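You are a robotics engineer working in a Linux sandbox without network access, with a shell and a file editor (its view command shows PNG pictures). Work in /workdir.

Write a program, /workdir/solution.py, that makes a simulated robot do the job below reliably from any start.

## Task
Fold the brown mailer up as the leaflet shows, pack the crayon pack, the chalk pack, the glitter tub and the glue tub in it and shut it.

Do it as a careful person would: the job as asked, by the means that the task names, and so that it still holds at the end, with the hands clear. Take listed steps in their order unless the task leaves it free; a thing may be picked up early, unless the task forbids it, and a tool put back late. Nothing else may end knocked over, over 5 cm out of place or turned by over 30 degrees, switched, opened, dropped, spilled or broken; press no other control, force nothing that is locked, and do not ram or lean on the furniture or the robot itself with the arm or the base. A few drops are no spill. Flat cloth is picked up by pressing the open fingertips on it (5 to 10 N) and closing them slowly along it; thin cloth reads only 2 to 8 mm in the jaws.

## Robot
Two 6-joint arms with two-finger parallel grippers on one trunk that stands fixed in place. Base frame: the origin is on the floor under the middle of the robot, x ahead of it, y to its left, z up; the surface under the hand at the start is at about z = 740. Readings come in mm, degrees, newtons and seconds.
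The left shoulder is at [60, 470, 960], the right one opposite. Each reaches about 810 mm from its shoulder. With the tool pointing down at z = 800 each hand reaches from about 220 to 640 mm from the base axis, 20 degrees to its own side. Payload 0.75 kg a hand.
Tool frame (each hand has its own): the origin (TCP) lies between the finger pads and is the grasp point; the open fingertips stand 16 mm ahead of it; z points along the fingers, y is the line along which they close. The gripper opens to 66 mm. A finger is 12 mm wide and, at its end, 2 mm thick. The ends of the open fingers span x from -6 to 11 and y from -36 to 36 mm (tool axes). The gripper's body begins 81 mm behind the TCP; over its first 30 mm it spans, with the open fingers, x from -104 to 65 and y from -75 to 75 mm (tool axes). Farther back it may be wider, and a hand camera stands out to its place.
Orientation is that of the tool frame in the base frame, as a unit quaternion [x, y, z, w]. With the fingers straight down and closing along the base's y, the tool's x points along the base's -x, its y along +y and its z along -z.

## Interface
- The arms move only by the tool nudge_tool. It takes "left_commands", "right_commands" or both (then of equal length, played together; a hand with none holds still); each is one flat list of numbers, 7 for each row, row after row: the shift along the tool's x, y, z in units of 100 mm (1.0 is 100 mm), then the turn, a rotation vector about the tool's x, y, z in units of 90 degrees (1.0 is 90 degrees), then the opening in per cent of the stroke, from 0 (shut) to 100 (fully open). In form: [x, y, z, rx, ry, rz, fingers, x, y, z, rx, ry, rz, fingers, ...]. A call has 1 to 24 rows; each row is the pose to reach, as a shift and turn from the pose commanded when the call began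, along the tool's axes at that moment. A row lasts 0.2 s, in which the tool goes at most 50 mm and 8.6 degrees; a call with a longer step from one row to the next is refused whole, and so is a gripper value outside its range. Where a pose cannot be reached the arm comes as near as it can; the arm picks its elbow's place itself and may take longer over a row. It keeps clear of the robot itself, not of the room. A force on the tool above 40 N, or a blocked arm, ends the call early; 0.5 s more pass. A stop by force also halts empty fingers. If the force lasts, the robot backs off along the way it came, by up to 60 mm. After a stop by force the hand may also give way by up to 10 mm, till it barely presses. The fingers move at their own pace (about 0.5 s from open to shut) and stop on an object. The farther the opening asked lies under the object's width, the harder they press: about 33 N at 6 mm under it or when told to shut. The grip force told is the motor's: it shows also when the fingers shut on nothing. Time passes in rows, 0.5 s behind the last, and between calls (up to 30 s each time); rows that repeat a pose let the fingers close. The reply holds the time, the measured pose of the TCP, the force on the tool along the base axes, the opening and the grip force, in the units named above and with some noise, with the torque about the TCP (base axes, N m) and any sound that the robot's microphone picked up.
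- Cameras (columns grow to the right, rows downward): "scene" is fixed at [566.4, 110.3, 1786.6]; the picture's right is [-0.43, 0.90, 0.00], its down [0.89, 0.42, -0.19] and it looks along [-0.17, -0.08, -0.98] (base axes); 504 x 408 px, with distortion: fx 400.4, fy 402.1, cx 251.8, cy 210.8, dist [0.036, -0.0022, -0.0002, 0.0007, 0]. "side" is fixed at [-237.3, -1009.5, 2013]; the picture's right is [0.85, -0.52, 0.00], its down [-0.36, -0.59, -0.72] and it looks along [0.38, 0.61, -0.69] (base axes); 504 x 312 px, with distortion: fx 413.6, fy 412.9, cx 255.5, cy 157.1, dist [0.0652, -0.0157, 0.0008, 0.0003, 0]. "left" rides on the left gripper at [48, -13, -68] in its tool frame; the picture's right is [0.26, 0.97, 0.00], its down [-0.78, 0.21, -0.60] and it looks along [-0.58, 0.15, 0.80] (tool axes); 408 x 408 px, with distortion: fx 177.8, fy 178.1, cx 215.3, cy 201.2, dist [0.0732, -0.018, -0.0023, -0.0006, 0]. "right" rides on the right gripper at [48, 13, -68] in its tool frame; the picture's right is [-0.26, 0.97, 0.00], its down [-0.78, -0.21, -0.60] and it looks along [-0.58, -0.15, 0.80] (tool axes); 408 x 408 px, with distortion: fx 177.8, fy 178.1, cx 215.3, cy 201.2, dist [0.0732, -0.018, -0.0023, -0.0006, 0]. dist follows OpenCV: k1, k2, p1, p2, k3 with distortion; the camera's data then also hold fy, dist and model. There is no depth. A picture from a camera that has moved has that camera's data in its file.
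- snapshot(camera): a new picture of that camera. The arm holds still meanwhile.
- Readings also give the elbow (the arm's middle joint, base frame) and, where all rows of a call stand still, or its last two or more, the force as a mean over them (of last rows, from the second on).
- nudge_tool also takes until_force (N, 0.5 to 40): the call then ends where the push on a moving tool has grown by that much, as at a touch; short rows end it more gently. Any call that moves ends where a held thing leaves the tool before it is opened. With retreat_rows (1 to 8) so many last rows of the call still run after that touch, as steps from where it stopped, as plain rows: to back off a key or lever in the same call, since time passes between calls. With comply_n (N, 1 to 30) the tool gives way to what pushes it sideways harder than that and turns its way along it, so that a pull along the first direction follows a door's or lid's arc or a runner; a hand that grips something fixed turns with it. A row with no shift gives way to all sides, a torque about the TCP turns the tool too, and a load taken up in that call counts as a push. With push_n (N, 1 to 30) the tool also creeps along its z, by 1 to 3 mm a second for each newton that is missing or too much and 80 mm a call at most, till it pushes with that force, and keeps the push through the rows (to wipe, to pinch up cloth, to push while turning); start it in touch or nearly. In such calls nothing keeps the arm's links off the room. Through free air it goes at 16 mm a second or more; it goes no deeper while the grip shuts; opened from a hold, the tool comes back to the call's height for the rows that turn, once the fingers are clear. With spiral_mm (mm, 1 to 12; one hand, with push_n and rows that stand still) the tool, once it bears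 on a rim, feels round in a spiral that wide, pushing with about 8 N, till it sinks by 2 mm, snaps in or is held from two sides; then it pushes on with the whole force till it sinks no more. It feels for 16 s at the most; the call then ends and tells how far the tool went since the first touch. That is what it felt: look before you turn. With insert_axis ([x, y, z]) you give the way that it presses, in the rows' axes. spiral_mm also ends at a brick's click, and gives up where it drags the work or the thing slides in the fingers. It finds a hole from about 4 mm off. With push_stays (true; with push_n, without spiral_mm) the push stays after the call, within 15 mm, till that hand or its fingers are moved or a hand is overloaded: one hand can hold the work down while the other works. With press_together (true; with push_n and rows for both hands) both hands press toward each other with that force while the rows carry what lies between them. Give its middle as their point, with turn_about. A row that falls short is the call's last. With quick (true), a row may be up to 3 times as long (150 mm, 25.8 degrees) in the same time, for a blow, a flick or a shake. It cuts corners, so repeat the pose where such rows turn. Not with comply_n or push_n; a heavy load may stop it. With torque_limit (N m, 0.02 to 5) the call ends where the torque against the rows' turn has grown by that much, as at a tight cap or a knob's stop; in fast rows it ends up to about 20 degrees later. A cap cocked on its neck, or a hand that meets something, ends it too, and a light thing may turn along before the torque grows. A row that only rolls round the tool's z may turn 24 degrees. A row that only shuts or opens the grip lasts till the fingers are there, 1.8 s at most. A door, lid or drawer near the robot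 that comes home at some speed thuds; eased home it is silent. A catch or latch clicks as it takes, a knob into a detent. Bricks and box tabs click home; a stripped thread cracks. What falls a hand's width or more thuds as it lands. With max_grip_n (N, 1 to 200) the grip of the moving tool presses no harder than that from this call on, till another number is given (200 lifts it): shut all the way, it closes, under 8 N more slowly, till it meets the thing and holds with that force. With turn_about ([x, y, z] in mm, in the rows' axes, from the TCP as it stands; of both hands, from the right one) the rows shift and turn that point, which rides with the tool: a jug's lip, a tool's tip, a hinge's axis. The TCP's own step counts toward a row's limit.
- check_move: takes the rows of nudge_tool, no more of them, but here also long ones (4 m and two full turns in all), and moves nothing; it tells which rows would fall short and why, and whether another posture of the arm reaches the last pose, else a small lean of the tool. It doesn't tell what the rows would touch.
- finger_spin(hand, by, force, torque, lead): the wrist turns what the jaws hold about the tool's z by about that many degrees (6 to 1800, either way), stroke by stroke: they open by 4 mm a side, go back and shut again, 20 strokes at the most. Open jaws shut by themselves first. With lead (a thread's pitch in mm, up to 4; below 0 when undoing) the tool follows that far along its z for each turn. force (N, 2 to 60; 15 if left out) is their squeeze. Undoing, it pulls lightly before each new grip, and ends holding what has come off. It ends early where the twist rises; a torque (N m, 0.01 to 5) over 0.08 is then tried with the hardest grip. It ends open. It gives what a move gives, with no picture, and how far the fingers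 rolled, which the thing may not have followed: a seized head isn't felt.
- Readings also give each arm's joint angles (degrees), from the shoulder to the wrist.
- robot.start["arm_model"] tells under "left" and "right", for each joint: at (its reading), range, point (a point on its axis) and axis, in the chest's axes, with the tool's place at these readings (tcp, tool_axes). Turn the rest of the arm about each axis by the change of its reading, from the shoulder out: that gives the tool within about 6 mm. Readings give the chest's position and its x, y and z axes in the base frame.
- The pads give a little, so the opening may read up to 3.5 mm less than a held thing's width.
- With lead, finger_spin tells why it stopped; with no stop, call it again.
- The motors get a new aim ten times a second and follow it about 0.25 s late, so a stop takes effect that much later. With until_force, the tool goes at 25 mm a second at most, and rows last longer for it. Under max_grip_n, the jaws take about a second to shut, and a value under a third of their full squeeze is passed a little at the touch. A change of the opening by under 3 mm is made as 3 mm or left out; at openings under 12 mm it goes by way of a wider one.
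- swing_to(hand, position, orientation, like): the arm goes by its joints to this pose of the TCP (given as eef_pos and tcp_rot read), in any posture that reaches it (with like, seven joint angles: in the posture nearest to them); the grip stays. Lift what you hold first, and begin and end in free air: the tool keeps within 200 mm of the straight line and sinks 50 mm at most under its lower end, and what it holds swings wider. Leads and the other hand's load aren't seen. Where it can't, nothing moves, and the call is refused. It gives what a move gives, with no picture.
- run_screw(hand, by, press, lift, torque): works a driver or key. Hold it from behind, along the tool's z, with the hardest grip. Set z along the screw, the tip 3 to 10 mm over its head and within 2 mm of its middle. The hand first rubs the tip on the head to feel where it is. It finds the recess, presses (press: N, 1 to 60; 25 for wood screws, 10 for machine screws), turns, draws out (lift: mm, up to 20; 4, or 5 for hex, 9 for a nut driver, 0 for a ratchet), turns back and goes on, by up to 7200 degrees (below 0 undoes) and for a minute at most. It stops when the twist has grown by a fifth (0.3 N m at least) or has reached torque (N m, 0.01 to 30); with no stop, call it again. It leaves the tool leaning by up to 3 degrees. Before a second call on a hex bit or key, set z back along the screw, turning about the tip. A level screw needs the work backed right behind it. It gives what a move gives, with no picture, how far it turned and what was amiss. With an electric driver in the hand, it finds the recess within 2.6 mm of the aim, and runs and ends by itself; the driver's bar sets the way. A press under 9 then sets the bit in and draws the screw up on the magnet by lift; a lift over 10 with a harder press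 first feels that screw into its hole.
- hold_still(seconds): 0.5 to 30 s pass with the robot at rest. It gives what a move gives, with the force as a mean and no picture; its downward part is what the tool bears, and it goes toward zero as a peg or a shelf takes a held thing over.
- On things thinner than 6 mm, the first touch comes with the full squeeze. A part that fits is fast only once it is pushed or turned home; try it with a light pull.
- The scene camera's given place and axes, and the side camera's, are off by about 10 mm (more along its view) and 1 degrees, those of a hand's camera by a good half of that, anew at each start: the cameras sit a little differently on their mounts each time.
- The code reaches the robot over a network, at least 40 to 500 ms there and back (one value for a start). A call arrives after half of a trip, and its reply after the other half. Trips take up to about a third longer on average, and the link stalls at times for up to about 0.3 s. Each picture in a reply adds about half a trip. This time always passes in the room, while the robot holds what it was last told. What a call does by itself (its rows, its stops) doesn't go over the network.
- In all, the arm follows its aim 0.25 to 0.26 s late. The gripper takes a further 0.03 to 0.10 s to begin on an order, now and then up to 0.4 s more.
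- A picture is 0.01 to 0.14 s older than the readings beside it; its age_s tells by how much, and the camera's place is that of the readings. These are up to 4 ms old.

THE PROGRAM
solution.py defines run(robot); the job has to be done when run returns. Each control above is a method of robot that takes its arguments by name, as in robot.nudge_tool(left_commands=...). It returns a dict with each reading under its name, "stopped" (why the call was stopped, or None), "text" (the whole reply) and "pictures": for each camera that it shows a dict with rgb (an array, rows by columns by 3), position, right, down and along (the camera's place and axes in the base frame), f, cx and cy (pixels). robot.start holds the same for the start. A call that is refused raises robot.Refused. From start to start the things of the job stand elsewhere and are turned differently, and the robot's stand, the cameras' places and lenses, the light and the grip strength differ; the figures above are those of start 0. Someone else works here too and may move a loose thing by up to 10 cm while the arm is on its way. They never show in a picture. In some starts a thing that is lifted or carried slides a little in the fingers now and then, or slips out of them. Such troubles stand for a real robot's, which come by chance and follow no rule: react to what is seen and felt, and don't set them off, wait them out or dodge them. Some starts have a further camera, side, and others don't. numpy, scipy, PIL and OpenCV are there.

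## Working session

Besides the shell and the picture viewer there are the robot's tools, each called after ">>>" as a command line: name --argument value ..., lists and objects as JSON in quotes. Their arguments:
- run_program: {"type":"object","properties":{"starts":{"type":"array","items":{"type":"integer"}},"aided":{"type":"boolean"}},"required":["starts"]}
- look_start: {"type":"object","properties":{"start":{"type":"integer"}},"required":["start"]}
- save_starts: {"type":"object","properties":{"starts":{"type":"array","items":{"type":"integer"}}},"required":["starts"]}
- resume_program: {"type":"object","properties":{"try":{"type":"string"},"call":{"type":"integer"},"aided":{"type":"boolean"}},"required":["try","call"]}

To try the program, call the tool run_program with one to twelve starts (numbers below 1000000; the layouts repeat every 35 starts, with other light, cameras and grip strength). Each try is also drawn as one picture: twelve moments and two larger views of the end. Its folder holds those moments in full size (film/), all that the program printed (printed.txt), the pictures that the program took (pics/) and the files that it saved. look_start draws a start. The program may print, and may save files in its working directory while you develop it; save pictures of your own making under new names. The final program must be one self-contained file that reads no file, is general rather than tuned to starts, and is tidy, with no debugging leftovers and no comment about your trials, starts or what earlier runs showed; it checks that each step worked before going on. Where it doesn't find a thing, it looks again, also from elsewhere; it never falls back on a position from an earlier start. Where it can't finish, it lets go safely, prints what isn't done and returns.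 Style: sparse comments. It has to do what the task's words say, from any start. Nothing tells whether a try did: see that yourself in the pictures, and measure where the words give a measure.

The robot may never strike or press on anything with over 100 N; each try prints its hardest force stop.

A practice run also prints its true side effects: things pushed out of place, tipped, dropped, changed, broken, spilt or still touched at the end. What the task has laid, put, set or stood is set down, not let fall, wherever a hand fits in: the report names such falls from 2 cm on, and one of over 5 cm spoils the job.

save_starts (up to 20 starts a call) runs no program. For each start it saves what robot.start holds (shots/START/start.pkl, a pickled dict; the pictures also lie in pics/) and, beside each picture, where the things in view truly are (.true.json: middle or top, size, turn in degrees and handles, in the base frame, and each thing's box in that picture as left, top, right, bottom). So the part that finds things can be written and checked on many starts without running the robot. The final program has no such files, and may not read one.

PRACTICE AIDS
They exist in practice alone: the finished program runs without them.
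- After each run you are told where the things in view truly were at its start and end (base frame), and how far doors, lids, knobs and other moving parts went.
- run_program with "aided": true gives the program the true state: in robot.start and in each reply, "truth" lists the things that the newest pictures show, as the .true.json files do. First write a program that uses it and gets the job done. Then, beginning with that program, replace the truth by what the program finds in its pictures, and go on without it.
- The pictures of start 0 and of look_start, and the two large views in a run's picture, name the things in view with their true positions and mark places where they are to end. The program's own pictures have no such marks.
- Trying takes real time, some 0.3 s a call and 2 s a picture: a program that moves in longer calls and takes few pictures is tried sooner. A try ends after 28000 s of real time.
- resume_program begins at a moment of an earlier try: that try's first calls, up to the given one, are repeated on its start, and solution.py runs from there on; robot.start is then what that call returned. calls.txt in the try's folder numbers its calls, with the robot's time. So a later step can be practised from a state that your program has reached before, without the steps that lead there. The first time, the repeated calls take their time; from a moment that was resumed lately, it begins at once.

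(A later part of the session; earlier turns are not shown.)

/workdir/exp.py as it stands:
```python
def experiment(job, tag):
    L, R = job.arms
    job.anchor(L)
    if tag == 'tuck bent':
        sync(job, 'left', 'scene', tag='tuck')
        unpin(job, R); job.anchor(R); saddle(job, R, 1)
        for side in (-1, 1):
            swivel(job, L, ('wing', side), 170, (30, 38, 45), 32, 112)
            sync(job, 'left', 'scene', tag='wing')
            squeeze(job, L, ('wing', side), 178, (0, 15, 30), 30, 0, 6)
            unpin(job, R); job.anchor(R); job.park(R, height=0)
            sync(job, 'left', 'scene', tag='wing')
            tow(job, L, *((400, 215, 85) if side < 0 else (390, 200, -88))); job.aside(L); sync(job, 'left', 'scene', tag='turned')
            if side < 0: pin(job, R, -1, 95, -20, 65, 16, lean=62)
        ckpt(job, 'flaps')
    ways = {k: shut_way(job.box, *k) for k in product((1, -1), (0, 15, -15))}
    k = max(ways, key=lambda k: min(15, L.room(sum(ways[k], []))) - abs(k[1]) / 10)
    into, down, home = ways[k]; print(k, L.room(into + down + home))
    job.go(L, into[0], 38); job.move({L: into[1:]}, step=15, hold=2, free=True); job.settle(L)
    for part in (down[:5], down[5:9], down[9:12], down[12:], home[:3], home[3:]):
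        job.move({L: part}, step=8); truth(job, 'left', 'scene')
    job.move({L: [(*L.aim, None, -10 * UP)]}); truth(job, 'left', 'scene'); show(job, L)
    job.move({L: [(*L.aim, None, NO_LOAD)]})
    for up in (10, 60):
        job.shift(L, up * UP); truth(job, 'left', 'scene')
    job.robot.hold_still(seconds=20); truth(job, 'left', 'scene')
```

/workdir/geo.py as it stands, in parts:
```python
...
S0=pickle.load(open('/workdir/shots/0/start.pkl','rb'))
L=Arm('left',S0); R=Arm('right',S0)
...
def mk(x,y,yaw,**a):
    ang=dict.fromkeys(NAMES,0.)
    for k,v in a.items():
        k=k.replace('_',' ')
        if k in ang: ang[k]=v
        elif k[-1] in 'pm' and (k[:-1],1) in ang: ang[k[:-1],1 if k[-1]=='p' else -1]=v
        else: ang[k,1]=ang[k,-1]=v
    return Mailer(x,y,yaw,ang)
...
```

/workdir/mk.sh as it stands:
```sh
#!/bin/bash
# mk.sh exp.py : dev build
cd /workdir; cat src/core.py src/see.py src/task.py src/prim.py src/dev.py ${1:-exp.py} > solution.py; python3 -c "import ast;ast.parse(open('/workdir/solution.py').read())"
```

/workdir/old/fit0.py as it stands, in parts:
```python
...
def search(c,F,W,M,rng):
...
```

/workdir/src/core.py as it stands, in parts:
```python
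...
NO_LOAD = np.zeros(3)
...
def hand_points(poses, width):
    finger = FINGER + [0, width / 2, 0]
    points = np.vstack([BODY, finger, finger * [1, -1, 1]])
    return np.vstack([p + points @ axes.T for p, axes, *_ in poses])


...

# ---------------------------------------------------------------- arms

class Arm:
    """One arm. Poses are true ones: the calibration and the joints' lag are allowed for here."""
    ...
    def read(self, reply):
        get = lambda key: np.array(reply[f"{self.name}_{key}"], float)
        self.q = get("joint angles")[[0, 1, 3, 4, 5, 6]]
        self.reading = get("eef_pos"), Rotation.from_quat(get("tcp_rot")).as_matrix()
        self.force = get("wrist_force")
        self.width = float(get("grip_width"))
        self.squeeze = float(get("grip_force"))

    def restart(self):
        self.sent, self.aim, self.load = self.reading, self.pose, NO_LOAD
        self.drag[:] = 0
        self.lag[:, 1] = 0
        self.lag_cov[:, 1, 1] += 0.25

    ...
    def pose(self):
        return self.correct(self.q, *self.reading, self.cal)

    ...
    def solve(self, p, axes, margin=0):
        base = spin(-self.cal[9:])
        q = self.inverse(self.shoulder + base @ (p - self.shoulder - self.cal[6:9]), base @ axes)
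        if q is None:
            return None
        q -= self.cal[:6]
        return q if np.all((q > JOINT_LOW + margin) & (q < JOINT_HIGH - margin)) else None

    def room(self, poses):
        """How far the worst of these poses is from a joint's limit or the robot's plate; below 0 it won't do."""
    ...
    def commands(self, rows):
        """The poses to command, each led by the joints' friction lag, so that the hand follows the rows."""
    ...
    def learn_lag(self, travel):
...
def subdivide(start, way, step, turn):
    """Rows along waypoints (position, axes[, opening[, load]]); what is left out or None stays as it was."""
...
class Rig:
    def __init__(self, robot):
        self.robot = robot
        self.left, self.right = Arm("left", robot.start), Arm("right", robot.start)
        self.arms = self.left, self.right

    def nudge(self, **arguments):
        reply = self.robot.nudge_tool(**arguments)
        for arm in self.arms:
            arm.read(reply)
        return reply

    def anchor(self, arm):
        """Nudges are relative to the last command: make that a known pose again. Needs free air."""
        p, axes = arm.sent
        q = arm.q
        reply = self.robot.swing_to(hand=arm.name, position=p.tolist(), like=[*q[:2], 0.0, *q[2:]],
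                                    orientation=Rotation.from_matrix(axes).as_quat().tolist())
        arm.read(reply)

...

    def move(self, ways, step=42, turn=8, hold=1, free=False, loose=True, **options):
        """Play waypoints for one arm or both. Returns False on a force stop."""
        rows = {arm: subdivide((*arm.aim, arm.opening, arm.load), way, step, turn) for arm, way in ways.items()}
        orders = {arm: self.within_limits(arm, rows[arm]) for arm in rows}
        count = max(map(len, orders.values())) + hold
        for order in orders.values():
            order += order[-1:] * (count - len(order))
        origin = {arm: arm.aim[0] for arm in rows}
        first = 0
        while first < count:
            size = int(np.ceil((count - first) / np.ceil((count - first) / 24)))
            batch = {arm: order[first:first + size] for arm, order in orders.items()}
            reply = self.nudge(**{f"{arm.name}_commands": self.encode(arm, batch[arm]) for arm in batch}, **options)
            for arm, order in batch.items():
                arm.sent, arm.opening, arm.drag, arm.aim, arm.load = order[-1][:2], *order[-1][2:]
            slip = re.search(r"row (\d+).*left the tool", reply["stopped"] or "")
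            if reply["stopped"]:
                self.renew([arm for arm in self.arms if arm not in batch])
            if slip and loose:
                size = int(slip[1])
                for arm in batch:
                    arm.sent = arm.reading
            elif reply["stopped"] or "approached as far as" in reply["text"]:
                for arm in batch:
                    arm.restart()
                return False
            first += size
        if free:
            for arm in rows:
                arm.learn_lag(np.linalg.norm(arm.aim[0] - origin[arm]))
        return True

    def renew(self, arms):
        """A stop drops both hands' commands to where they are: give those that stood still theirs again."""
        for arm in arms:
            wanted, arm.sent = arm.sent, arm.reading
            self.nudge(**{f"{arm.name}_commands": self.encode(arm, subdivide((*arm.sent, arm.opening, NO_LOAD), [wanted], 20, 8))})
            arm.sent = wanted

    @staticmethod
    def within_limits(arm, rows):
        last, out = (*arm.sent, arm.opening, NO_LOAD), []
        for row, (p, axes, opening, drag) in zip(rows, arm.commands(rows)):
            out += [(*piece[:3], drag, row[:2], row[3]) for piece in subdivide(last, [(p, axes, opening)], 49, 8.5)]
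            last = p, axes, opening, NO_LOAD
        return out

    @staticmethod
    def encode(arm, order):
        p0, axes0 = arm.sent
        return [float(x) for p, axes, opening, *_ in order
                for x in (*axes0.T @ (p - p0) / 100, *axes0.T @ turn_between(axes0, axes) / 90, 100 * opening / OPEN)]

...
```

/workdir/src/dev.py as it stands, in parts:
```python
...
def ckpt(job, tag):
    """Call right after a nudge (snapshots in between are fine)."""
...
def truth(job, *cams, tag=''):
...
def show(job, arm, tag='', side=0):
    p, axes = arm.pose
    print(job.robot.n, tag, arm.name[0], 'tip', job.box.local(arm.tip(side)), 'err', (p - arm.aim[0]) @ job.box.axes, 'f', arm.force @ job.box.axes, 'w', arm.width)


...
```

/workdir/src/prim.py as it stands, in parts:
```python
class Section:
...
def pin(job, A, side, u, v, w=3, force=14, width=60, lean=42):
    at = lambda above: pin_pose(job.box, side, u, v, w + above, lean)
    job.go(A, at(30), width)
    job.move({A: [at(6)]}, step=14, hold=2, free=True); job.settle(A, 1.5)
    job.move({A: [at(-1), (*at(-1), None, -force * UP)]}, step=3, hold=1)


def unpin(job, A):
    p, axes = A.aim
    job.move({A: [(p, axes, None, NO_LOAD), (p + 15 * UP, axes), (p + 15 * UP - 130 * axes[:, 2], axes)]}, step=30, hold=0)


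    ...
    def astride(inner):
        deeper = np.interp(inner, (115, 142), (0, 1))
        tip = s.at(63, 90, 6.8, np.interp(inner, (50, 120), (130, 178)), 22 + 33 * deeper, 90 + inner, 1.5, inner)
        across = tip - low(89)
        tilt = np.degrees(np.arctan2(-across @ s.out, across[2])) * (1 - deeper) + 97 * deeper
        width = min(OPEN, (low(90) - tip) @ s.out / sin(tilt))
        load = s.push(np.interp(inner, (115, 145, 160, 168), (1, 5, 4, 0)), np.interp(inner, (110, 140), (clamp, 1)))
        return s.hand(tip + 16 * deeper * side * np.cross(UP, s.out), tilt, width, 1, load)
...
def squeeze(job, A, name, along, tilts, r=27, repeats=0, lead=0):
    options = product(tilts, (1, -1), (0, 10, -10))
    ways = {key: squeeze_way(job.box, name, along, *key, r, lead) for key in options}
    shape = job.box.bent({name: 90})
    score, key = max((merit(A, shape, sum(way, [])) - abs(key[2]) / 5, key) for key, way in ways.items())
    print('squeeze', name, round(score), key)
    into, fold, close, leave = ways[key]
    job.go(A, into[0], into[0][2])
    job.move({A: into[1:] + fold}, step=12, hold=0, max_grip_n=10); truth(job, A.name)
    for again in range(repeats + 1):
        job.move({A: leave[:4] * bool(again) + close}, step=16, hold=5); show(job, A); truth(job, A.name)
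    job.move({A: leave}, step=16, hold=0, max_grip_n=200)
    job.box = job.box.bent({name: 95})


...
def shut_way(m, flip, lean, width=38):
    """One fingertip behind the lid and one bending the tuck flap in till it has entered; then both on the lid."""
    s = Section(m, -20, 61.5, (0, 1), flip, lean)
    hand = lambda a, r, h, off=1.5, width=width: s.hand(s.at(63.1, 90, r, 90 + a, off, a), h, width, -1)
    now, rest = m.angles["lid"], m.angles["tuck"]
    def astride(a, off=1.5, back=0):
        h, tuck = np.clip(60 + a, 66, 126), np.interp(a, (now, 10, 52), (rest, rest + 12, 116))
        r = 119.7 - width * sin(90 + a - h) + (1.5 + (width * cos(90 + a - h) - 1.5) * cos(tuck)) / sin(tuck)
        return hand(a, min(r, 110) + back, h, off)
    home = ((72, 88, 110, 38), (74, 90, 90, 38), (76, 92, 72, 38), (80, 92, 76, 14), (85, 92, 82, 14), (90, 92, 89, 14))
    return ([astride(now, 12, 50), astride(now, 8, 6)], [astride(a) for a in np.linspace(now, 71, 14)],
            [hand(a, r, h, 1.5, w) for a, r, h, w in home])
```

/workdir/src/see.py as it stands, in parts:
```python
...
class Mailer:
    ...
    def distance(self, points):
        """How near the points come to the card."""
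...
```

```bash
cd /workdir; cat > tmp/s3.py <<'E'
exec(open('geo.py').read())
done=dict(front=90,back=90,outer=90,top=90,inner=90,front_ear=90,back_ear=90,wing=94)
for x,y,yaw in ((390,200,-88),(420,200,-88),(390,150,-88),(390,260,-88),(390,200,-70)):
  m=mk(x,y,yaw,lid=-27,tuck=70,**done)
  out=[]
  for k in product((1,-1),(0,15,-15,30,-30)):
    w=sum(shut_way(m,*k),[])
    rows=subdivide(w[0],w[1:],8,3)
    out.append('%s:%d'%(k,L.room(rows)))
  print(x,y,yaw,' '.join(out))
m=mk(390,200,-88,lid=-27,tuck=70,**done)
for k in ((1,0),(-1,0)):
  for p in sum(shut_way(m,*k),[])[::3]: print(k,L.solve(*p[:2],-30))
print(S0['arm_model']['left'])
E
python3 tmp/s3.py | cut -c1-900
```

```text
390 200 -88 (1, 0):-1 (1, 15):-1 (1, -15):-1 (1, 30):-1 (1, -30):-1 (-1, 0):-1 (-1, 15):-1 (-1, -15):5 (-1, 30):-1 (-1, -30):-1
420 200 -88 (1, 0):-1 (1, 15):-1 (1, -15):-1 (1, 30):5 (1, -30):-1 (-1, 0):-1 (-1, 15):-1 (-1, -15):-1 (-1, 30):-1 (-1, -30):-1
390 150 -88 (1, 0):-1 (1, 15):-1 (1, -15):-1 (1, 30):-1 (1, -30):-1 (-1, 0):-1 (-1, 15):-1 (-1, -15):-1 (-1, 30):-1 (-1, -30):-1
390 260 -88 (1, 0):-1 (1, 15):-1 (1, -15):-1 (1, 30):11 (1, -30):-1 (-1, 0):2 (-1, 15):-1 (-1, -15):-1 (-1, 30):-1 (-1, -30):-1
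390 200 -70 (1, 0):-1 (1, 15):-1 (1, -15):-1 (1, 30):-1 (1, -30):-1 (-1, 0):13 (-1, 15):-1 (-1, -15):18 (-1, 30):-1 (-1, -30):-1
(1, 0) None
(1, 0) [ 25.7  44.9  48.5  11.4 107.8 119.1]
(1, 0) [ 27.9  34.9  65.2  11.9 100.8 119.9]
(1, 0) [ 35.3  17.5  95.4   2.7  70.5 126.4]
(1, 0) [ 46.1   9.2 118.3 -20.6  41.8 152.3]
(1, 0) [  56.1   12.9  130.9  -65.5   33.3 -156.2]
(1, 0) [ 35.   24.6  99.6  11.4  70.7 121.8]
(1, 0) [ 39.9  20.3 111.2   0.9  49.3 131.3]
(-1, 0) None
(-1, 0) [ 26.4  46.2  46.1  11.8 108.7 -59.8]
(-1, 0) [ 28.7  35.9  63.4  12.2 101.4 -59.1]
(-1, 0) [ 36.3  18.4  94.    2.8  71.  -52.7]
(-1, 0) [ 47.1  10.2 116.9 -20.7  42.5 -26.9]
(-1, 0) [ 57.   13.8 129.3 -64.2  34.   23.1]
(-1, 0) [ 35.9  25.4  98.2  11.6  71.2 -57.3]
(-1, 0) [ 40.8  21.1 109.8   0.9  49.9 -47.8]
{'at': [54.55, 28.49, 0.0, 61.67, 0.01, 90.86, 54.23], 'range': [[-175.0, 175.0], [-104.0, 70.0], [0.0, 0.0], [2.0, 178.0], [-175.0, 175.0], [-105.0, 126.0], [-175.0, 175.0]], 'point': [[60.0, 470.0, -48.1], [60.0, 470.0, 0.0], [60.0, 470.0, 0.0], [173.4, 310.8, 235.3], [289.4, 147.9, 234.7], [347.4, 66.4, 234.4], [346.3, 67.9, 129.7]], 'axis': [[0.0, 0.0, -1.0], [0.8146, 0.5801, 0.0], [0.0, 0.0, 0.0], [0.8146, 0.5801, 0.0], [-0.5801, 0.8146, 0.0028], [0.8146, 0.5801, -0.0002], [0.0105, -0.0144, 0.9998]], 'slides': [False, False, False, False, False, False, False], 'tcp': [345.4, 69.3, 34.7], 'tool_axes': [[-0.9999, 0.0047, 0.0098], [0.0049, 0.9999, 0.0143], [-0.0097, 0.0144, -0.9999]]}
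```

```bash
cd /workdir; sed -i 's/h, tuck = np.clip(60 + a, 66, 126), /h, tuck = np.interp(a, (-25, 10, 66), (78, 70, 124)), /; s/\[astride(now, 12, 50), astride(now, 8, 6)\]/[astride(now, 14, 32), astride(now, 8, 0)]/' src/prim.py; sed -i 's/min(15, L.room(sum(ways\[k\], \[\])))/min(15, L.room(subdivide(ways[k][0][0], sum(ways[k], []), 15, 4)))/; s/(0, 15, -15))}/(0, 15, -15, 30, -30))}/' exp.py; ./mk.sh; python3 tmp/s3.py | head -5
```

```text
390 200 -88 (1, 0):-1 (1, 15):-1 (1, -15):-1 (1, 30):4 (1, -30):-1 (-1, 0):23 (-1, 15):7 (-1, -15):5 (-1, 30):-1 (-1, -30):-1
420 200 -88 (1, 0):-1 (1, 15):-1 (1, -15):-1 (1, 30):5 (1, -30):-1 (-1, 0):12 (-1, 15):-1 (-1, -15):4 (-1, 30):-1 (-1, -30):-1
390 150 -88 (1, 0):-1 (1, 15):-1 (1, -15):-1 (1, 30):-1 (1, -30):-1 (-1, 0):14 (-1, 15):-1 (-1, -15):10 (-1, 30):-1 (-1, -30):-1
390 260 -88 (1, 0):-1 (1, 15):-1 (1, -15):-1 (1, 30):11 (1, -30):-1 (-1, 0):21 (-1, 15):18 (-1, -15):-1 (-1, 30):8 (-1, -30):-1
390 200 -70 (1, 0):-1 (1, 15):-1 (1, -15):-1 (1, 30):-1 (1, -30):-1 (-1, 0):32 (-1, 15):15 (-1, -15):18 (-1, 30):-1 (-1, -30):-1
```

>>> resume_program --try "084_start27" --call 541 --aided true

```text
start 27: the program ran to its end; ended at 1045 s after 1 calls; force stops 0; side effects: none; picture: runs/085_start27/film.png
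truly, at the start (base frame, mm): brown mailer middle [369.0, 146.0, 741.0], turned -89.0 degrees; crayon pack middle [561.0, -310.0, 753.0], turned -171.0 degrees; brown mailer inside top [373.0, 146.0, 743.0], turned -89.0 degrees; chalk pack middle [481.0, -317.0, 753.0], turned -176.0 degrees; glitter tub middle [551.0, -210.0, 756.0], turned -174.0 degrees; glue tub middle [472.0, -218.0, 756.0], turned -174.0 degrees; brown mailer right outer wall middle [371.0, 11.0, 741.0], turned to 0.0 degrees (shut 90.0, open 0.0); brown mailer right wall top middle [372.0, -23.0, 741.0], turned to 0.0 degrees (shut 90.0, open 0.0); brown mailer right front ear middle [280.0, 17.0, 741.0], turned to -0.0 degrees (shut 90.0, open 0.0); brown mailer right inner wall middle [373.0, -58.0, 741.0], turned to 0.0 degrees (shut 90.0, open 0.0); brown mailer right back ear middle [463.0, 21.0, 741.0], turned to 0.0 degrees (shut 90.0, open 0.0); brown mailer front wall middle [276.0, 145.0, 741.0], turned to 0.0 degrees (shut 90.0, open 0.0); brown mailer back wall middle [462.0, 148.0, 741.0], turned to -0.0 degrees (shut 90.0, open 0.0); brown mailer right lid wing middle [556.0, 34.0, 741.0], turned to 0.0 degrees (shut 90.0, open 0.0); brown mailer lid middle [553.0, 150.0, 741.0], turned to -0.0 degrees (shut 90.0, open 0.0); brown mailer left outer wall middle [366.0, 281.0, 741.0], turned to 0.0 degrees (shut 90.0, open 0.0)
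truly, at the end (base frame, mm): brown mailer middle [387.0, 200.0, 742.0], turned -88.0 degrees; crayon pack middle [561.0, -310.0, 753.0], turned -171.0 degrees; brown mailer inside top [391.0, 200.0, 743.0], turned -88.0 degrees; chalk pack middle [481.0, -317.0, 753.0], turned -176.0 degrees; glitter tub middle [551.0, -210.0, 756.0], turned -174.0 degrees; glue tub middle [472.0, -218.0, 756.0], turned -174.0 degrees; brown mailer left lid wing middle [453.0, 292.0, 869.0], turned to 94.5 degrees (shut 90.0, open 0.0); brown mailer left wall top middle [384.0, 300.0, 804.0], turned to 93.7 degrees (shut 90.0, open 0.0); brown mailer left outer wall middle [384.0, 303.0, 773.0], turned to 89.6 degrees (shut 90.0, open 0.0); brown mailer left inner wall middle [384.0, 296.0, 773.0], turned to 85.6 degrees (shut 90.0, open 0.0); brown mailer tuck flap middle [486.0, 203.0, 932.0], turned to 67.2 degrees (shut 90.0, open 0.0); brown mailer lid middle [477.0, 203.0, 858.0], turned to -26.7 degrees (shut 90.0, open 0.0); brown mailer front wall middle [325.0, 198.0, 773.0], turned to 89.8 degrees (shut 90.0, open 0.0); brown mailer back wall middle [449.0, 202.0, 773.0], turned to 89.4 degrees (shut 90.0, open 0.0); brown mailer right lid wing middle [459.0, 112.0, 869.0], turned to 93.8 degrees (shut 90.0, open 0.0); brown mailer right wall top middle [390.0, 100.0, 804.0], turned to 94.7 degrees (shut 90.0, open 0.0)
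truly, parts that move: brown mailer right outer wall turns from 90 (shut) to 0 (open) degrees: 0 at the start, 0 to 90.1 on the way, 89.6 at the end; brown mailer right wall top turns from 90 (shut) to 0 (open) degrees: 0 at the start, 0 to 94.8 on the way, 94.7 at the end; brown mailer right front ear turns from 90 (shut) to 0 (open) degrees: -0 at the start, -0 to 89.6 on the way, 89.5 at the end; brown mailer right inner wall turns from 90 (shut) to 0 (open) degrees: 0 at the start, 0 to 85.4 on the way, 84.6 at the end; brown mailer right back ear turns from 90 (shut) to 0 (open) degrees: 0 at the start, 0 to 89.6 on the way, 89.5 at the end; brown mailer front wall turns from 90 (shut) to 0 (open) degrees: 0 at the start, 0 to 90.5 on the way, 89.8 at the end; brown mailer back wall turns from 90 (shut) to 0 (open) degrees: -0 at the start, -0 to 90.1 on the way, 89.4 at the end; brown mailer right lid wing turns from 90 (shut) to 0 (open) degrees: 0 at the start, 0 to 172 on the way, 93.8 at the end
resumed flaps gap 0.5
(-1, 0) 21.01720321397204
Traceback (most recent call last):
  File "solution.py", line 1418, in run
    experiment(job, tag)
    ~~~~~~~~~~^^^^^^^^^^
  File "solution.py", line 1440, in experiment
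    job.go(L, into[0], 38); job.move({L: into[1:]}, step=15, hold=2, free=True); job.settle(L)
    ~~~~~~^^^^^^^^^^^^^^^^
  File "solution.py", line 749, in go
    raise Failed(f"the {arm.name} hand finds no free way")
<run_path>.Failed: the left hand finds no free way
```

```bash
cd /workdir; python3 - <<'E'
s=open('src/prim.py').read()
s=s.replace("[astride(now, 14, 32), astride(now, 8, 0)]","[backed(astride(now, 10), 45), astride(now, 6)]").replace("def astride(a, off=1.5, back=0):","def astride(a, off=1.5):").replace("min(r, 110) + back, h, off","min(r, 112), h, off")
open('src/prim.py','w').write(s)
s=open('src/core.py').read()
s=s.replace("\n\n# ---------------------------------------------------------------- arms",'''

def backed(pose, distance):
    return (pose[0] - distance * pose[1][:, 2], *pose[1:])


# ---------------------------------------------------------------- arms''')
open('src/core.py','w').write(s)
E
./mk.sh; cat > tmp/s4.py <<'E'
exec(open('geo.py').read())
done=dict(front=90,back=90,outer=90,top=90,inner=90,front_ear=90,back_ear=90,wing=94)
for lid in (-27,-12,0):
  m=mk(389,202,-88,lid=lid,tuck=67,**done)
  w=shut_way(m,-1,0)
  print(L.room(subdivide(w[0][0],sum(w,[]),8,3)),[round(m.distance(hand_points([p],38))) for p in w[0]])
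E
python3 tmp/s4.py
```

```text
20.597498640685203 [6, 0]
19.018268065137164 [24, -1]
18.42748453064337 [36, 2]
```

```bash
cd /workdir; sed -i 's/\[backed(astride(now, 10), 45), astride(now, 6)\]/[backed(astride(now, 20), 50), backed(astride(now, 16), 12), astride(now, 8)]/' src/prim.py; ./mk.sh; python3 tmp/s4.py
```

```text
17.839660456535 [14, 1, 0]
15.908797651366555 [32, 1, 0]
15.18853142680662 [45, 6, 2]
```

>>> resume_program --try "084_start27" --call 541 --aided true

```text
start 27: the program ran to its end; ended at 1070 s after 21 calls; force stops 0; side effects: kit box lid is still touched; picture: runs/086_start27/film.png
truly, at the start (base frame, mm): brown mailer middle [369.0, 146.0, 741.0], turned -89.0 degrees; crayon pack middle [561.0, -310.0, 753.0], turned -171.0 degrees; brown mailer inside top [373.0, 146.0, 743.0], turned -89.0 degrees; chalk pack middle [481.0, -317.0, 753.0], turned -176.0 degrees; glitter tub middle [551.0, -210.0, 756.0], turned -174.0 degrees; glue tub middle [472.0, -218.0, 756.0], turned -174.0 degrees; brown mailer right outer wall middle [371.0, 11.0, 741.0], turned to 0.0 degrees (shut 90.0, open 0.0); brown mailer right wall top middle [372.0, -23.0, 741.0], turned to 0.0 degrees (shut 90.0, open 0.0); brown mailer right front ear middle [280.0, 17.0, 741.0], turned to -0.0 degrees (shut 90.0, open 0.0); brown mailer right inner wall middle [373.0, -58.0, 741.0], turned to 0.0 degrees (shut 90.0, open 0.0); brown mailer right back ear middle [463.0, 21.0, 741.0], turned to 0.0 degrees (shut 90.0, open 0.0); brown mailer front wall middle [276.0, 145.0, 741.0], turned to 0.0 degrees (shut 90.0, open 0.0); brown mailer back wall middle [462.0, 148.0, 741.0], turned to -0.0 degrees (shut 90.0, open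 0.0); brown mailer right lid wing middle [556.0, 34.0, 741.0], turned to 0.0 degrees (shut 90.0, open 0.0); brown mailer lid middle [553.0, 150.0, 741.0], turned to -0.0 degrees (shut 90.0, open 0.0); brown mailer left outer wall middle [366.0, 281.0, 741.0], turned to 0.0 degrees (shut 90.0, open 0.0)
truly, at the end (base frame, mm): brown mailer middle [384.0, 197.0, 741.0], turned -89.0 degrees; crayon pack middle [561.0, -310.0, 753.0], turned -171.0 degrees; brown mailer inside top [388.0, 197.0, 743.0], turned -89.0 degrees; chalk pack middle [481.0, -317.0, 753.0], turned -176.0 degrees; glitter tub middle [551.0, -210.0, 756.0], turned -174.0 degrees; glue tub middle [472.0, -218.0, 756.0], turned -174.0 degrees; brown mailer tuck flap middle [328.0, 196.0, 814.0], turned to 102.9 degrees (shut 90.0, open 0.0); brown mailer lid middle [387.0, 197.0, 823.0], turned to 70.7 degrees (shut 90.0, open 0.0); brown mailer front wall middle [322.0, 196.0, 773.0], turned to 89.7 degrees (shut 90.0, open 0.0); brown mailer left lid wing middle [377.0, 287.0, 801.0], turned to 94.5 degrees (shut 90.0, open 0.0); brown mailer left wall top middle [382.0, 297.0, 804.0], turned to 93.7 degrees (shut 90.0, open 0.0); brown mailer left outer wall middle [381.0, 301.0, 773.0], turned to 89.6 degrees (shut 90.0, open 0.0); brown mailer right lid wing middle [381.0, 107.0, 801.0], turned to 93.7 degrees (shut 90.0, open 0.0); brown mailer back wall middle [445.0, 199.0, 773.0], turned to 91.2 degrees (shut 90.0, open 0.0); brown mailer right wall top middle [386.0, 97.0, 804.0], turned to 94.7 degrees (shut 90.0, open 0.0); brown mailer right inner wall middle [386.0, 101.0, 773.0], turned to 84.6 degrees (shut 90.0, open 0.0)
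truly, parts that move: brown mailer right outer wall turns from 90 (shut) to 0 (open) degrees: 0 at the start, 0 to 0 on the way, 0 at the end; brown mailer right wall top turns from 90 (shut) to 0 (open) degrees: 0 at the start, 0 to 94.7 on the way, 94.7 at the end; brown mailer right front ear turns from 90 (shut) to 0 (open) degrees: -0 at the start, -0 to -0 on the way, -0 at the end; brown mailer right inner wall turns from 90 (shut) to 0 (open) degrees: 0 at the start, 0 to 84.6 on the way, 84.6 at the end; brown mailer right back ear turns from 90 (shut) to 0 (open) degrees: 0 at the start, 0 to 0 on the way, 0 at the end; brown mailer front wall turns from 90 (shut) to 0 (open) degrees: 0 at the start, 0 to 89.8 on the way, 89.7 at the end; brown mailer back wall turns from 90 (shut) to 0 (open) degrees: -0 at the start, -0 to 91.2 on the way, 91.2 at the end; brown mailer right lid wing turns from 90 (shut) to 0 (open) degrees: 0 at the start, 0 to 93.8 on the way, 93.7 at the end
resumed flaps gap 0.5
(-1, 0) 16.340465490627707
550  rwt=95 fw=90 bw=91 rlw=94 l=-5 low=90 liw=86 lwt=94 llw=94 tf=90 | [366.0, 196.0, 742.0] -88.0 0
553  rwt=95 fw=90 bw=91 rlw=94 l=26 low=90 liw=86 lwt=94 llw=94 tf=111 | [370.0, 195.0, 741.0] -88.0 0
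556  rwt=95 fw=90 bw=91 rlw=94 l=51 low=90 liw=86 lwt=94 llw=94 tf=118 | [380.0, 195.0, 741.0] -88.0 0
559  rwt=95 riw=85 fw=90 bw=91 rlw=94 l=70 low=90 liw=86 lwt=94 llw=94 tf=111 | [385.0, 196.0, 741.0] -88.0 0
STOP 560 stopped in row 4 (left hand): the held thing left the tool; the commanded pose is now the measured one
ost recent call last):
  File "solution.py", line 1422, in run
    experiment(job, tag)
    ~~~~~~~~~~^^^^^^^^^^
  File "solution.py", line 1446, in experiment
    job.move({L: part}, step=8); truth(job, 'left', 'scene')
    ~~~~~~~~^^^^^^^^^^^^^^^^^^^
  File "solution.py", line 1410, in logged_move
    ok = _move(job, ways, **kw)
  File "solution.py", line 309, in move
    reply = self.nudge(**{f"{arm.name}_commands": self.encode(arm, batch[arm]) for arm in batch}, **options)
  File "solution.py", line 281, in nudge
    reply = self.robot.nudge_tool(**arguments)
  File "solution.py", line 1317, in call
    r = getattr(s.robot, name)(**kw)
           ~~~~~~~~~~~~^^
Refused: row 1 steps farther than a row can; nothing moved
```

```bash
cd /workdir; python3 - <<'E'
s=open('src/core.py').read()
a=s.index("    def move(self, ways"); b=s.index("    def renew(self")
s=s[:a]+'''    def move(self, ways, step=42, turn=8, hold=1, free=False, loose=True, **options):
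        """Play waypoints for one arm or both. Returns False on a force stop."""
        rows = {arm: subdivide((*arm.aim, arm.opening, arm.load), way, step, turn) for arm, way in ways.items()}
        origin = {arm: arm.aim[0] for arm in rows}
        for arm in rows:
            rows[arm] += rows[arm][-1:] * hold
        while any(rows.values()):
            orders = {arm: self.within_limits(arm, rows[arm]) for arm in rows if rows[arm]}
            count = max(map(len, orders.values()))
            size = int(np.ceil(count / np.ceil(count / 24)))
            batch = {arm: (order + order[-1:] * size)[:size] for arm, order in orders.items()}
            reply = self.nudge(**{f"{arm.name}_commands": self.encode(arm, batch[arm]) for arm in batch}, **options)
            self.heard += reply["text"].count("click")
            slip = re.search(r"row (\\d+).*left the tool", reply["stopped"] or "")
            for arm, order in batch.items():
                *arm.sent, arm.opening, arm.drag, done = order[int(slip[1]) - 1 if slip else -1]
                if done:
                    *arm.aim, _, arm.load = rows[arm][done - 1]
                rows[arm] = rows[arm][done:]
            if reply["stopped"]:
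                self.renew([arm for arm in self.arms if arm not in batch])
            if slip and loose:
                for arm in batch:
                    arm.sent = arm.reading
            elif reply["stopped"] or "approached as far as" in reply["text"]:
                for arm in batch:
                    arm.restart()
                return False
        if free:
            for arm in rows:
                arm.learn_lag(np.linalg.norm(arm.aim[0] - origin[arm]))
        return True

'''+s[b:]
a=s.index("    def within_limits"); b=s.index("    @staticmethod\n    def encode")
s=s[:a]+'''    def within_limits(arm, rows):
        """Commands in steps that a row can take, each with the number of rows that are done by then."""
        last, out = (*arm.sent, arm.opening, NO_LOAD), []
        for done, (p, axes, opening, drag) in enumerate(arm.commands(rows)):
            pieces = subdivide(last, [(p, axes, opening)], 49, 8.5)
            out += [(*piece[:3], drag, done + (piece is pieces[-1])) for piece in pieces]
            last = p, axes, opening, NO_LOAD
        return out

'''+s[b:]
s=s.replace("        self.arms = self.left, self.right\n","        self.arms = self.left, self.right\n        self.heard = 0\n")
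open('src/core.py','w').write(s)
E
./mk.sh; grep -n "heard" runs/076_start27/printed.txt | head -3
```

```text
4:  TXT 417 heard: click, click
```

>>> resume_program --try "084_start27" --call 541 --aided true

```text
start 27: the program ran to its end; ended at 1103 s after 39 calls; force stops 0; side effects: none; picture: runs/087_start27/film.png
truly, at the start (base frame, mm): brown mailer middle [369.0, 146.0, 741.0], turned -89.0 degrees; crayon pack middle [561.0, -310.0, 753.0], turned -171.0 degrees; brown mailer inside top [373.0, 146.0, 743.0], turned -89.0 degrees; chalk pack middle [481.0, -317.0, 753.0], turned -176.0 degrees; glitter tub middle [551.0, -210.0, 756.0], turned -174.0 degrees; glue tub middle [472.0, -218.0, 756.0], turned -174.0 degrees; brown mailer right outer wall middle [371.0, 11.0, 741.0], turned to 0.0 degrees (shut 90.0, open 0.0); brown mailer right wall top middle [372.0, -23.0, 741.0], turned to 0.0 degrees (shut 90.0, open 0.0); brown mailer right front ear middle [280.0, 17.0, 741.0], turned to -0.0 degrees (shut 90.0, open 0.0); brown mailer right inner wall middle [373.0, -58.0, 741.0], turned to 0.0 degrees (shut 90.0, open 0.0); brown mailer right back ear middle [463.0, 21.0, 741.0], turned to 0.0 degrees (shut 90.0, open 0.0); brown mailer front wall middle [276.0, 145.0, 741.0], turned to 0.0 degrees (shut 90.0, open 0.0); brown mailer back wall middle [462.0, 148.0, 741.0], turned to -0.0 degrees (shut 90.0, open 0.0); brown mailer right lid wing middle [556.0, 34.0, 741.0], turned to 0.0 degrees (shut 90.0, open 0.0); brown mailer lid middle [553.0, 150.0, 741.0], turned to -0.0 degrees (shut 90.0, open 0.0); brown mailer left outer wall middle [366.0, 281.0, 741.0], turned to 0.0 degrees (shut 90.0, open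 0.0)
truly, at the end (base frame, mm): brown mailer middle [381.0, 196.0, 741.0], turned -84.0 degrees; crayon pack middle [561.0, -310.0, 753.0], turned -171.0 degrees; brown mailer inside top [385.0, 197.0, 743.0], turned -84.0 degrees; chalk pack middle [481.0, -317.0, 753.0], turned -176.0 degrees; glitter tub middle [551.0, -210.0, 756.0], turned -174.0 degrees; glue tub middle [472.0, -218.0, 756.0], turned -174.0 degrees; brown mailer tuck flap middle [319.0, 190.0, 868.0], turned to 54.5 degrees (shut 90.0, open 0.0); brown mailer lid middle [393.0, 198.0, 841.0], turned to 51.9 degrees (shut 90.0, open 0.0); brown mailer left lid wing middle [370.0, 286.0, 822.0], turned to 94.5 degrees (shut 90.0, open 0.0); brown mailer left wall top middle [371.0, 296.0, 804.0], turned to 93.6 degrees (shut 90.0, open 0.0); brown mailer front wall middle [320.0, 190.0, 773.0], turned to 90.9 degrees (shut 90.0, open 0.0); brown mailer right lid wing middle [387.0, 106.0, 822.0], turned to 93.7 degrees (shut 90.0, open 0.0); brown mailer right wall top middle [391.0, 97.0, 804.0], turned to 94.6 degrees (shut 90.0, open 0.0); brown mailer left inner wall middle [371.0, 292.0, 773.0], turned to 85.7 degrees (shut 90.0, open 0.0); brown mailer left outer wall middle [371.0, 299.0, 773.0], turned to 89.6 degrees (shut 90.0, open 0.0); brown mailer back wall middle [441.0, 202.0, 773.0], turned to 91.2 degrees (shut 90.0, open 0.0)
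truly, parts that move: brown mailer right outer wall turns from 90 (shut) to 0 (open) degrees: 0 at the start, 0 to 0 on the way, 0 at the end; brown mailer right wall top turns from 90 (shut) to 0 (open) degrees: 0 at the start, 0 to 94.7 on the way, 94.6 at the end; brown mailer right front ear turns from 90 (shut) to 0 (open) degrees: -0 at the start, -0 to -0 on the way, -0 at the end; brown mailer right inner wall turns from 90 (shut) to 0 (open) degrees: 0 at the start, 0 to 84.7 on the way, 84.7 at the end; brown mailer right back ear turns from 90 (shut) to 0 (open) degrees: 0 at the start, 0 to 0 on the way, 0 at the end; brown mailer front wall turns from 90 (shut) to 0 (open) degrees: 0 at the start, 0 to 91.2 on the way, 90.9 at the end; brown mailer back wall turns from 90 (shut) to 0 (open) degrees: -0 at the start, -0 to 91.2 on the way, 91.2 at the end; brown mailer right lid wing turns from 90 (shut) to 0 (open) degrees: 0 at the start, 0 to 93.8 on the way, 93.7 at the end
resumed flaps gap 0.5
(-1, 0) 16.340465490627707
550  rwt=95 fw=90 bw=91 rlw=94 l=-1 low=90 liw=86 lwt=94 llw=94 tf=86 | [373.0, 197.0, 742.0] -91.0 0
553  rwt=95 fw=90 bw=91 rlw=94 l=28 low=90 liw=86 lwt=94 llw=94 tf=104 | [375.0, 195.0, 741.0] -91.0 0
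556  rwt=95 fw=90 bw=91 rlw=94 l=55 low=90 liw=86 lwt=94 llw=94 tf=103 | [390.0, 195.0, 741.0] -88.0 0
559  rwt=95 riw=85 fw=91 bw=91 rlw=94 l=62 low=90 lwt=94 llw=94 tf=102 | [394.0, 194.0, 741.0] -88.0 0
STOP 560 stopped in row 3 (left hand): the held thing left the tool; the commanded pose is now the measured one
564  rwt=95 riw=85 fw=89 bw=91 rlw=94 l=72 low=90 lwt=94 llw=94 tf=69 | [391.0, 195.0, 741.0] -88.0 0
567  rwt=95 fw=90 bw=91 rlw=94 l=84 low=90 liw=86 lwt=94 llw=94 tf=62 | [390.0, 195.0, 741.0] -86.0 0
570  rwt=95 fw=91 bw=91 rlw=94 l=86 low=90 liw=86 lwt=94 llw=94 tf=51 | [389.0, 195.0, 742.0] -86.0 0
570  l tip [-13.9 -39.9  69.3] err [ 5.8 -2.6  3.2] f [ 0.8  2.1 12.3] w 13.9
574  rwt=95 fw=91 bw=91 rlw=94 l=80 low=90 liw=86 lwt=94 llw=94 tf=54 | [389.0, 195.0, 742.0] -86.0 0
577  rwt=95 fw=91 bw=91 rlw=94 l=52 low=90 liw=86 lwt=94 llw=94 tf=54 | [381.0, 196.0, 741.0] -84.0 0
580  rwt=95 fw=91 bw=91 rlw=94 l=52 low=90 liw=86 lwt=94 llw=94 tf=54 | [381.0, 196.0, 741.0] -84.0 0
```

```bash
cd /workdir; sed -i 's/s = Section(m, -20, 61.5, (0, 1), flip, lean)/s = Section(m, -8, 61.5, (0, 1), flip, lean)/; s/(rest, rest + 12, 116)/(rest, rest + 12, 118)/' src/prim.py; python3 - <<'E'
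s=open('exp.py').read()
s=s.replace("    ways = {k","    job.anchor(R); pin(job, R, 1, 100.5, -20, 65, 20, lean=62); show(job, R)\n    ways = {k")
s=s.replace("        job.move({L: part}, step=8); truth(job, 'left', 'scene')\n","        job.move({L: part}, step=8); truth(job, 'left', 'scene')\n        if part[-1] is down[-1]: show(job, L, '', 1); ckpt(job, 'entered')\n        if part[-1] is home[2]: unpin(job, R)\n")
open('exp.py','w').write(s)
E
./mk.sh
```

```text
(no output)
```

>>> resume_program --try "084_start27" --call 541 --aided true

```text
start 27: the program ran to its end; ended at 1118 s after 46 calls; force stops 0; side effects: none; picture: runs/088_start27/film.png
truly, at the start (base frame, mm): brown mailer middle [369.0, 146.0, 741.0], turned -89.0 degrees; crayon pack middle [561.0, -310.0, 753.0], turned -171.0 degrees; brown mailer inside top [373.0, 146.0, 743.0], turned -89.0 degrees; chalk pack middle [481.0, -317.0, 753.0], turned -176.0 degrees; glitter tub middle [551.0, -210.0, 756.0], turned -174.0 degrees; glue tub middle [472.0, -218.0, 756.0], turned -174.0 degrees; brown mailer right outer wall middle [371.0, 11.0, 741.0], turned to 0.0 degrees (shut 90.0, open 0.0); brown mailer right wall top middle [372.0, -23.0, 741.0], turned to 0.0 degrees (shut 90.0, open 0.0); brown mailer right front ear middle [280.0, 17.0, 741.0], turned to -0.0 degrees (shut 90.0, open 0.0); brown mailer right inner wall middle [373.0, -58.0, 741.0], turned to 0.0 degrees (shut 90.0, open 0.0); brown mailer right back ear middle [463.0, 21.0, 741.0], turned to 0.0 degrees (shut 90.0, open 0.0); brown mailer front wall middle [276.0, 145.0, 741.0], turned to 0.0 degrees (shut 90.0, open 0.0); brown mailer back wall middle [462.0, 148.0, 741.0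], turned to -0.0 degrees (shut 90.0, open 0.0); brown mailer right lid wing middle [556.0, 34.0, 741.0], turned to 0.0 degrees (shut 90.0, open 0.0); brown mailer lid middle [553.0, 150.0, 741.0], turned to -0.0 degrees (shut 90.0, open 0.0); brown mailer left outer wall middle [366.0, 281.0, 741.0], turned to 0.0 degrees (shut 90.0, open 0.0)
truly, at the end (base frame, mm): brown mailer middle [387.0, 206.0, 741.0], turned -88.0 degrees; crayon pack middle [561.0, -310.0, 753.0], turned -171.0 degrees; brown mailer inside top [391.0, 206.0, 743.0], turned -88.0 degrees; chalk pack middle [481.0, -317.0, 753.0], turned -176.0 degrees; glitter tub middle [551.0, -210.0, 756.0], turned -174.0 degrees; glue tub middle [472.0, -218.0, 756.0], turned -174.0 degrees; brown mailer lid middle [387.0, 206.0, 803.0], turned to 90.2 degrees (shut 90.0, open 0.0); brown mailer tuck flap middle [328.0, 204.0, 773.0], turned to 89.4 degrees (shut 90.0, open 0.0); brown mailer front wall middle [325.0, 204.0, 773.0], turned to 89.2 degrees (shut 90.0, open 0.0); brown mailer right wall top middle [390.0, 106.0, 804.0], turned to 93.8 degrees (shut 90.0, open 0.0); brown mailer left wall top middle [384.0, 306.0, 804.0], turned to 93.7 degrees (shut 90.0, open 0.0); brown mailer right lid wing middle [389.0, 116.0, 780.0], turned to 93.7 degrees (shut 90.0, open 0.0); brown mailer right inner wall middle [390.0, 110.0, 773.0], turned to 85.5 degrees (shut 90.0, open 0.0); brown mailer left lid wing middle [385.0, 296.0, 780.0], turned to 94.5 degrees (shut 90.0, open 0.0); brown mailer back wall middle [448.0, 208.0, 773.0], turned to 91.2 degrees (shut 90.0, open 0.0); brown mailer right outer wall middle [390.0, 103.0, 773.0], turned to 89.6 degrees (shut 90.0, open 0.0)
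truly, parts that move: brown mailer right outer wall turns from 90 (shut) to 0 (open) degrees: 0 at the start, 0 to 89.6 on the way, 89.6 at the end; brown mailer right wall top turns from 90 (shut) to 0 (open) degrees: 0 at the start, 0 to 94.7 on the way, 93.8 at the end; brown mailer right front ear turns from 90 (shut) to 0 (open) degrees: -0 at the start, -0 to -0 on the way, -0 at the end; brown mailer right inner wall turns from 90 (shut) to 0 (open) degrees: 0 at the start, 0 to 85.5 on the way, 85.5 at the end; brown mailer right back ear turns from 90 (shut) to 0 (open) degrees: 0 at the start, 0 to 0 on the way, 0 at the end; brown mailer front wall turns from 90 (shut) to 0 (open) degrees: 0 at the start, 0 to 89.8 on the way, 89.2 at the end; brown mailer back wall turns from 90 (shut) to 0 (open) degrees: -0 at the start, -0 to 91.2 on the way, 91.2 at the end; brown mailer right lid wing turns from 90 (shut) to 0 (open) degrees: 0 at the start, 0 to 93.8 on the way, 93.7 at the end
resumed flaps gap 0.5
547  r tip [114.3 -27.1  24.7] err [ 15.2  -6.7 -42.8] f [-1.3  0.9  3.9] w 59.9
(-1, 0) 14.26485319653358
555  row=90 rwt=94 riw=86 fw=90 bw=91 rlw=94 l=-3 lwt=94 llw=94 tf=93 | [370.0, 201.0, 741.0] -92.0 0
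558  row=90 rwt=94 riw=86 fw=90 bw=91 rlw=94 l=28 low=90 lwt=94 llw=94 tf=110 | [374.0, 196.0, 741.0] -92.0 0
561  row=90 rwt=94 riw=86 fw=90 bw=91 rlw=94 l=54 low=90 lwt=94 llw=94 tf=113 | [386.0, 196.0, 741.0] -90.0 0
564  row=90 rwt=94 riw=86 fw=90 bw=91 rlw=94 l=71 liw=86 lwt=94 llw=94 tf=106 | [389.0, 197.0, 741.0] -89.0 0
564  l tip [ -5.3 -21.3  91.9] err [ 2.5 -4.8 -1.2] f [2.  0.4 6.5] w 38.5
CKPT entered call 565 t 1080
STOP 566 stopped in row 3 (left hand): the held thing left the tool; the commanded pose is now the measured one
570  row=90 rwt=94 riw=86 fw=90 bw=91 rlw=94 l=72 low=90 lwt=94 llw=94 tf=102 | [386.0, 198.0, 741.0] -89.0 0
574  row=90 rwt=94 riw=86 fw=89 bw=91 rlw=94 l=86 lwt=94 llw=94 tf=94 | [389.0, 203.0, 741.0] -88.0 0
577  row=90 rwt=94 riw=86 fw=89 bw=91 rlw=94 l=90 lwt=94 llw=94 tf=90 | [387.0, 206.0, 741.0] -88.0 0
577  l tip [ -6.4 -41.   63. ] err [ 1.7 -3.6 -3.2] f [-0.4 -1.7  4. ] w 13.7
581  rwt=94 riw=86 fw=89 bw=91 rlw=94 l=90 liw=86 lwt=94 llw=94 tf=89 | [387.0, 206.0, 741.0] -88.0 0
584  rwt=94 riw=86 fw=89 bw=91 rlw=94 l=90 liw=86 lwt=94 llw=94 tf=89 | [387.0, 206.0, 741.0] -88.0 0
587  rwt=94 riw=86 fw=89 bw=91 rlw=94 l=90 liw=86 lwt=94 llw=94 tf=89 | [387.0, 206.0, 741.0] -88.0 0
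```

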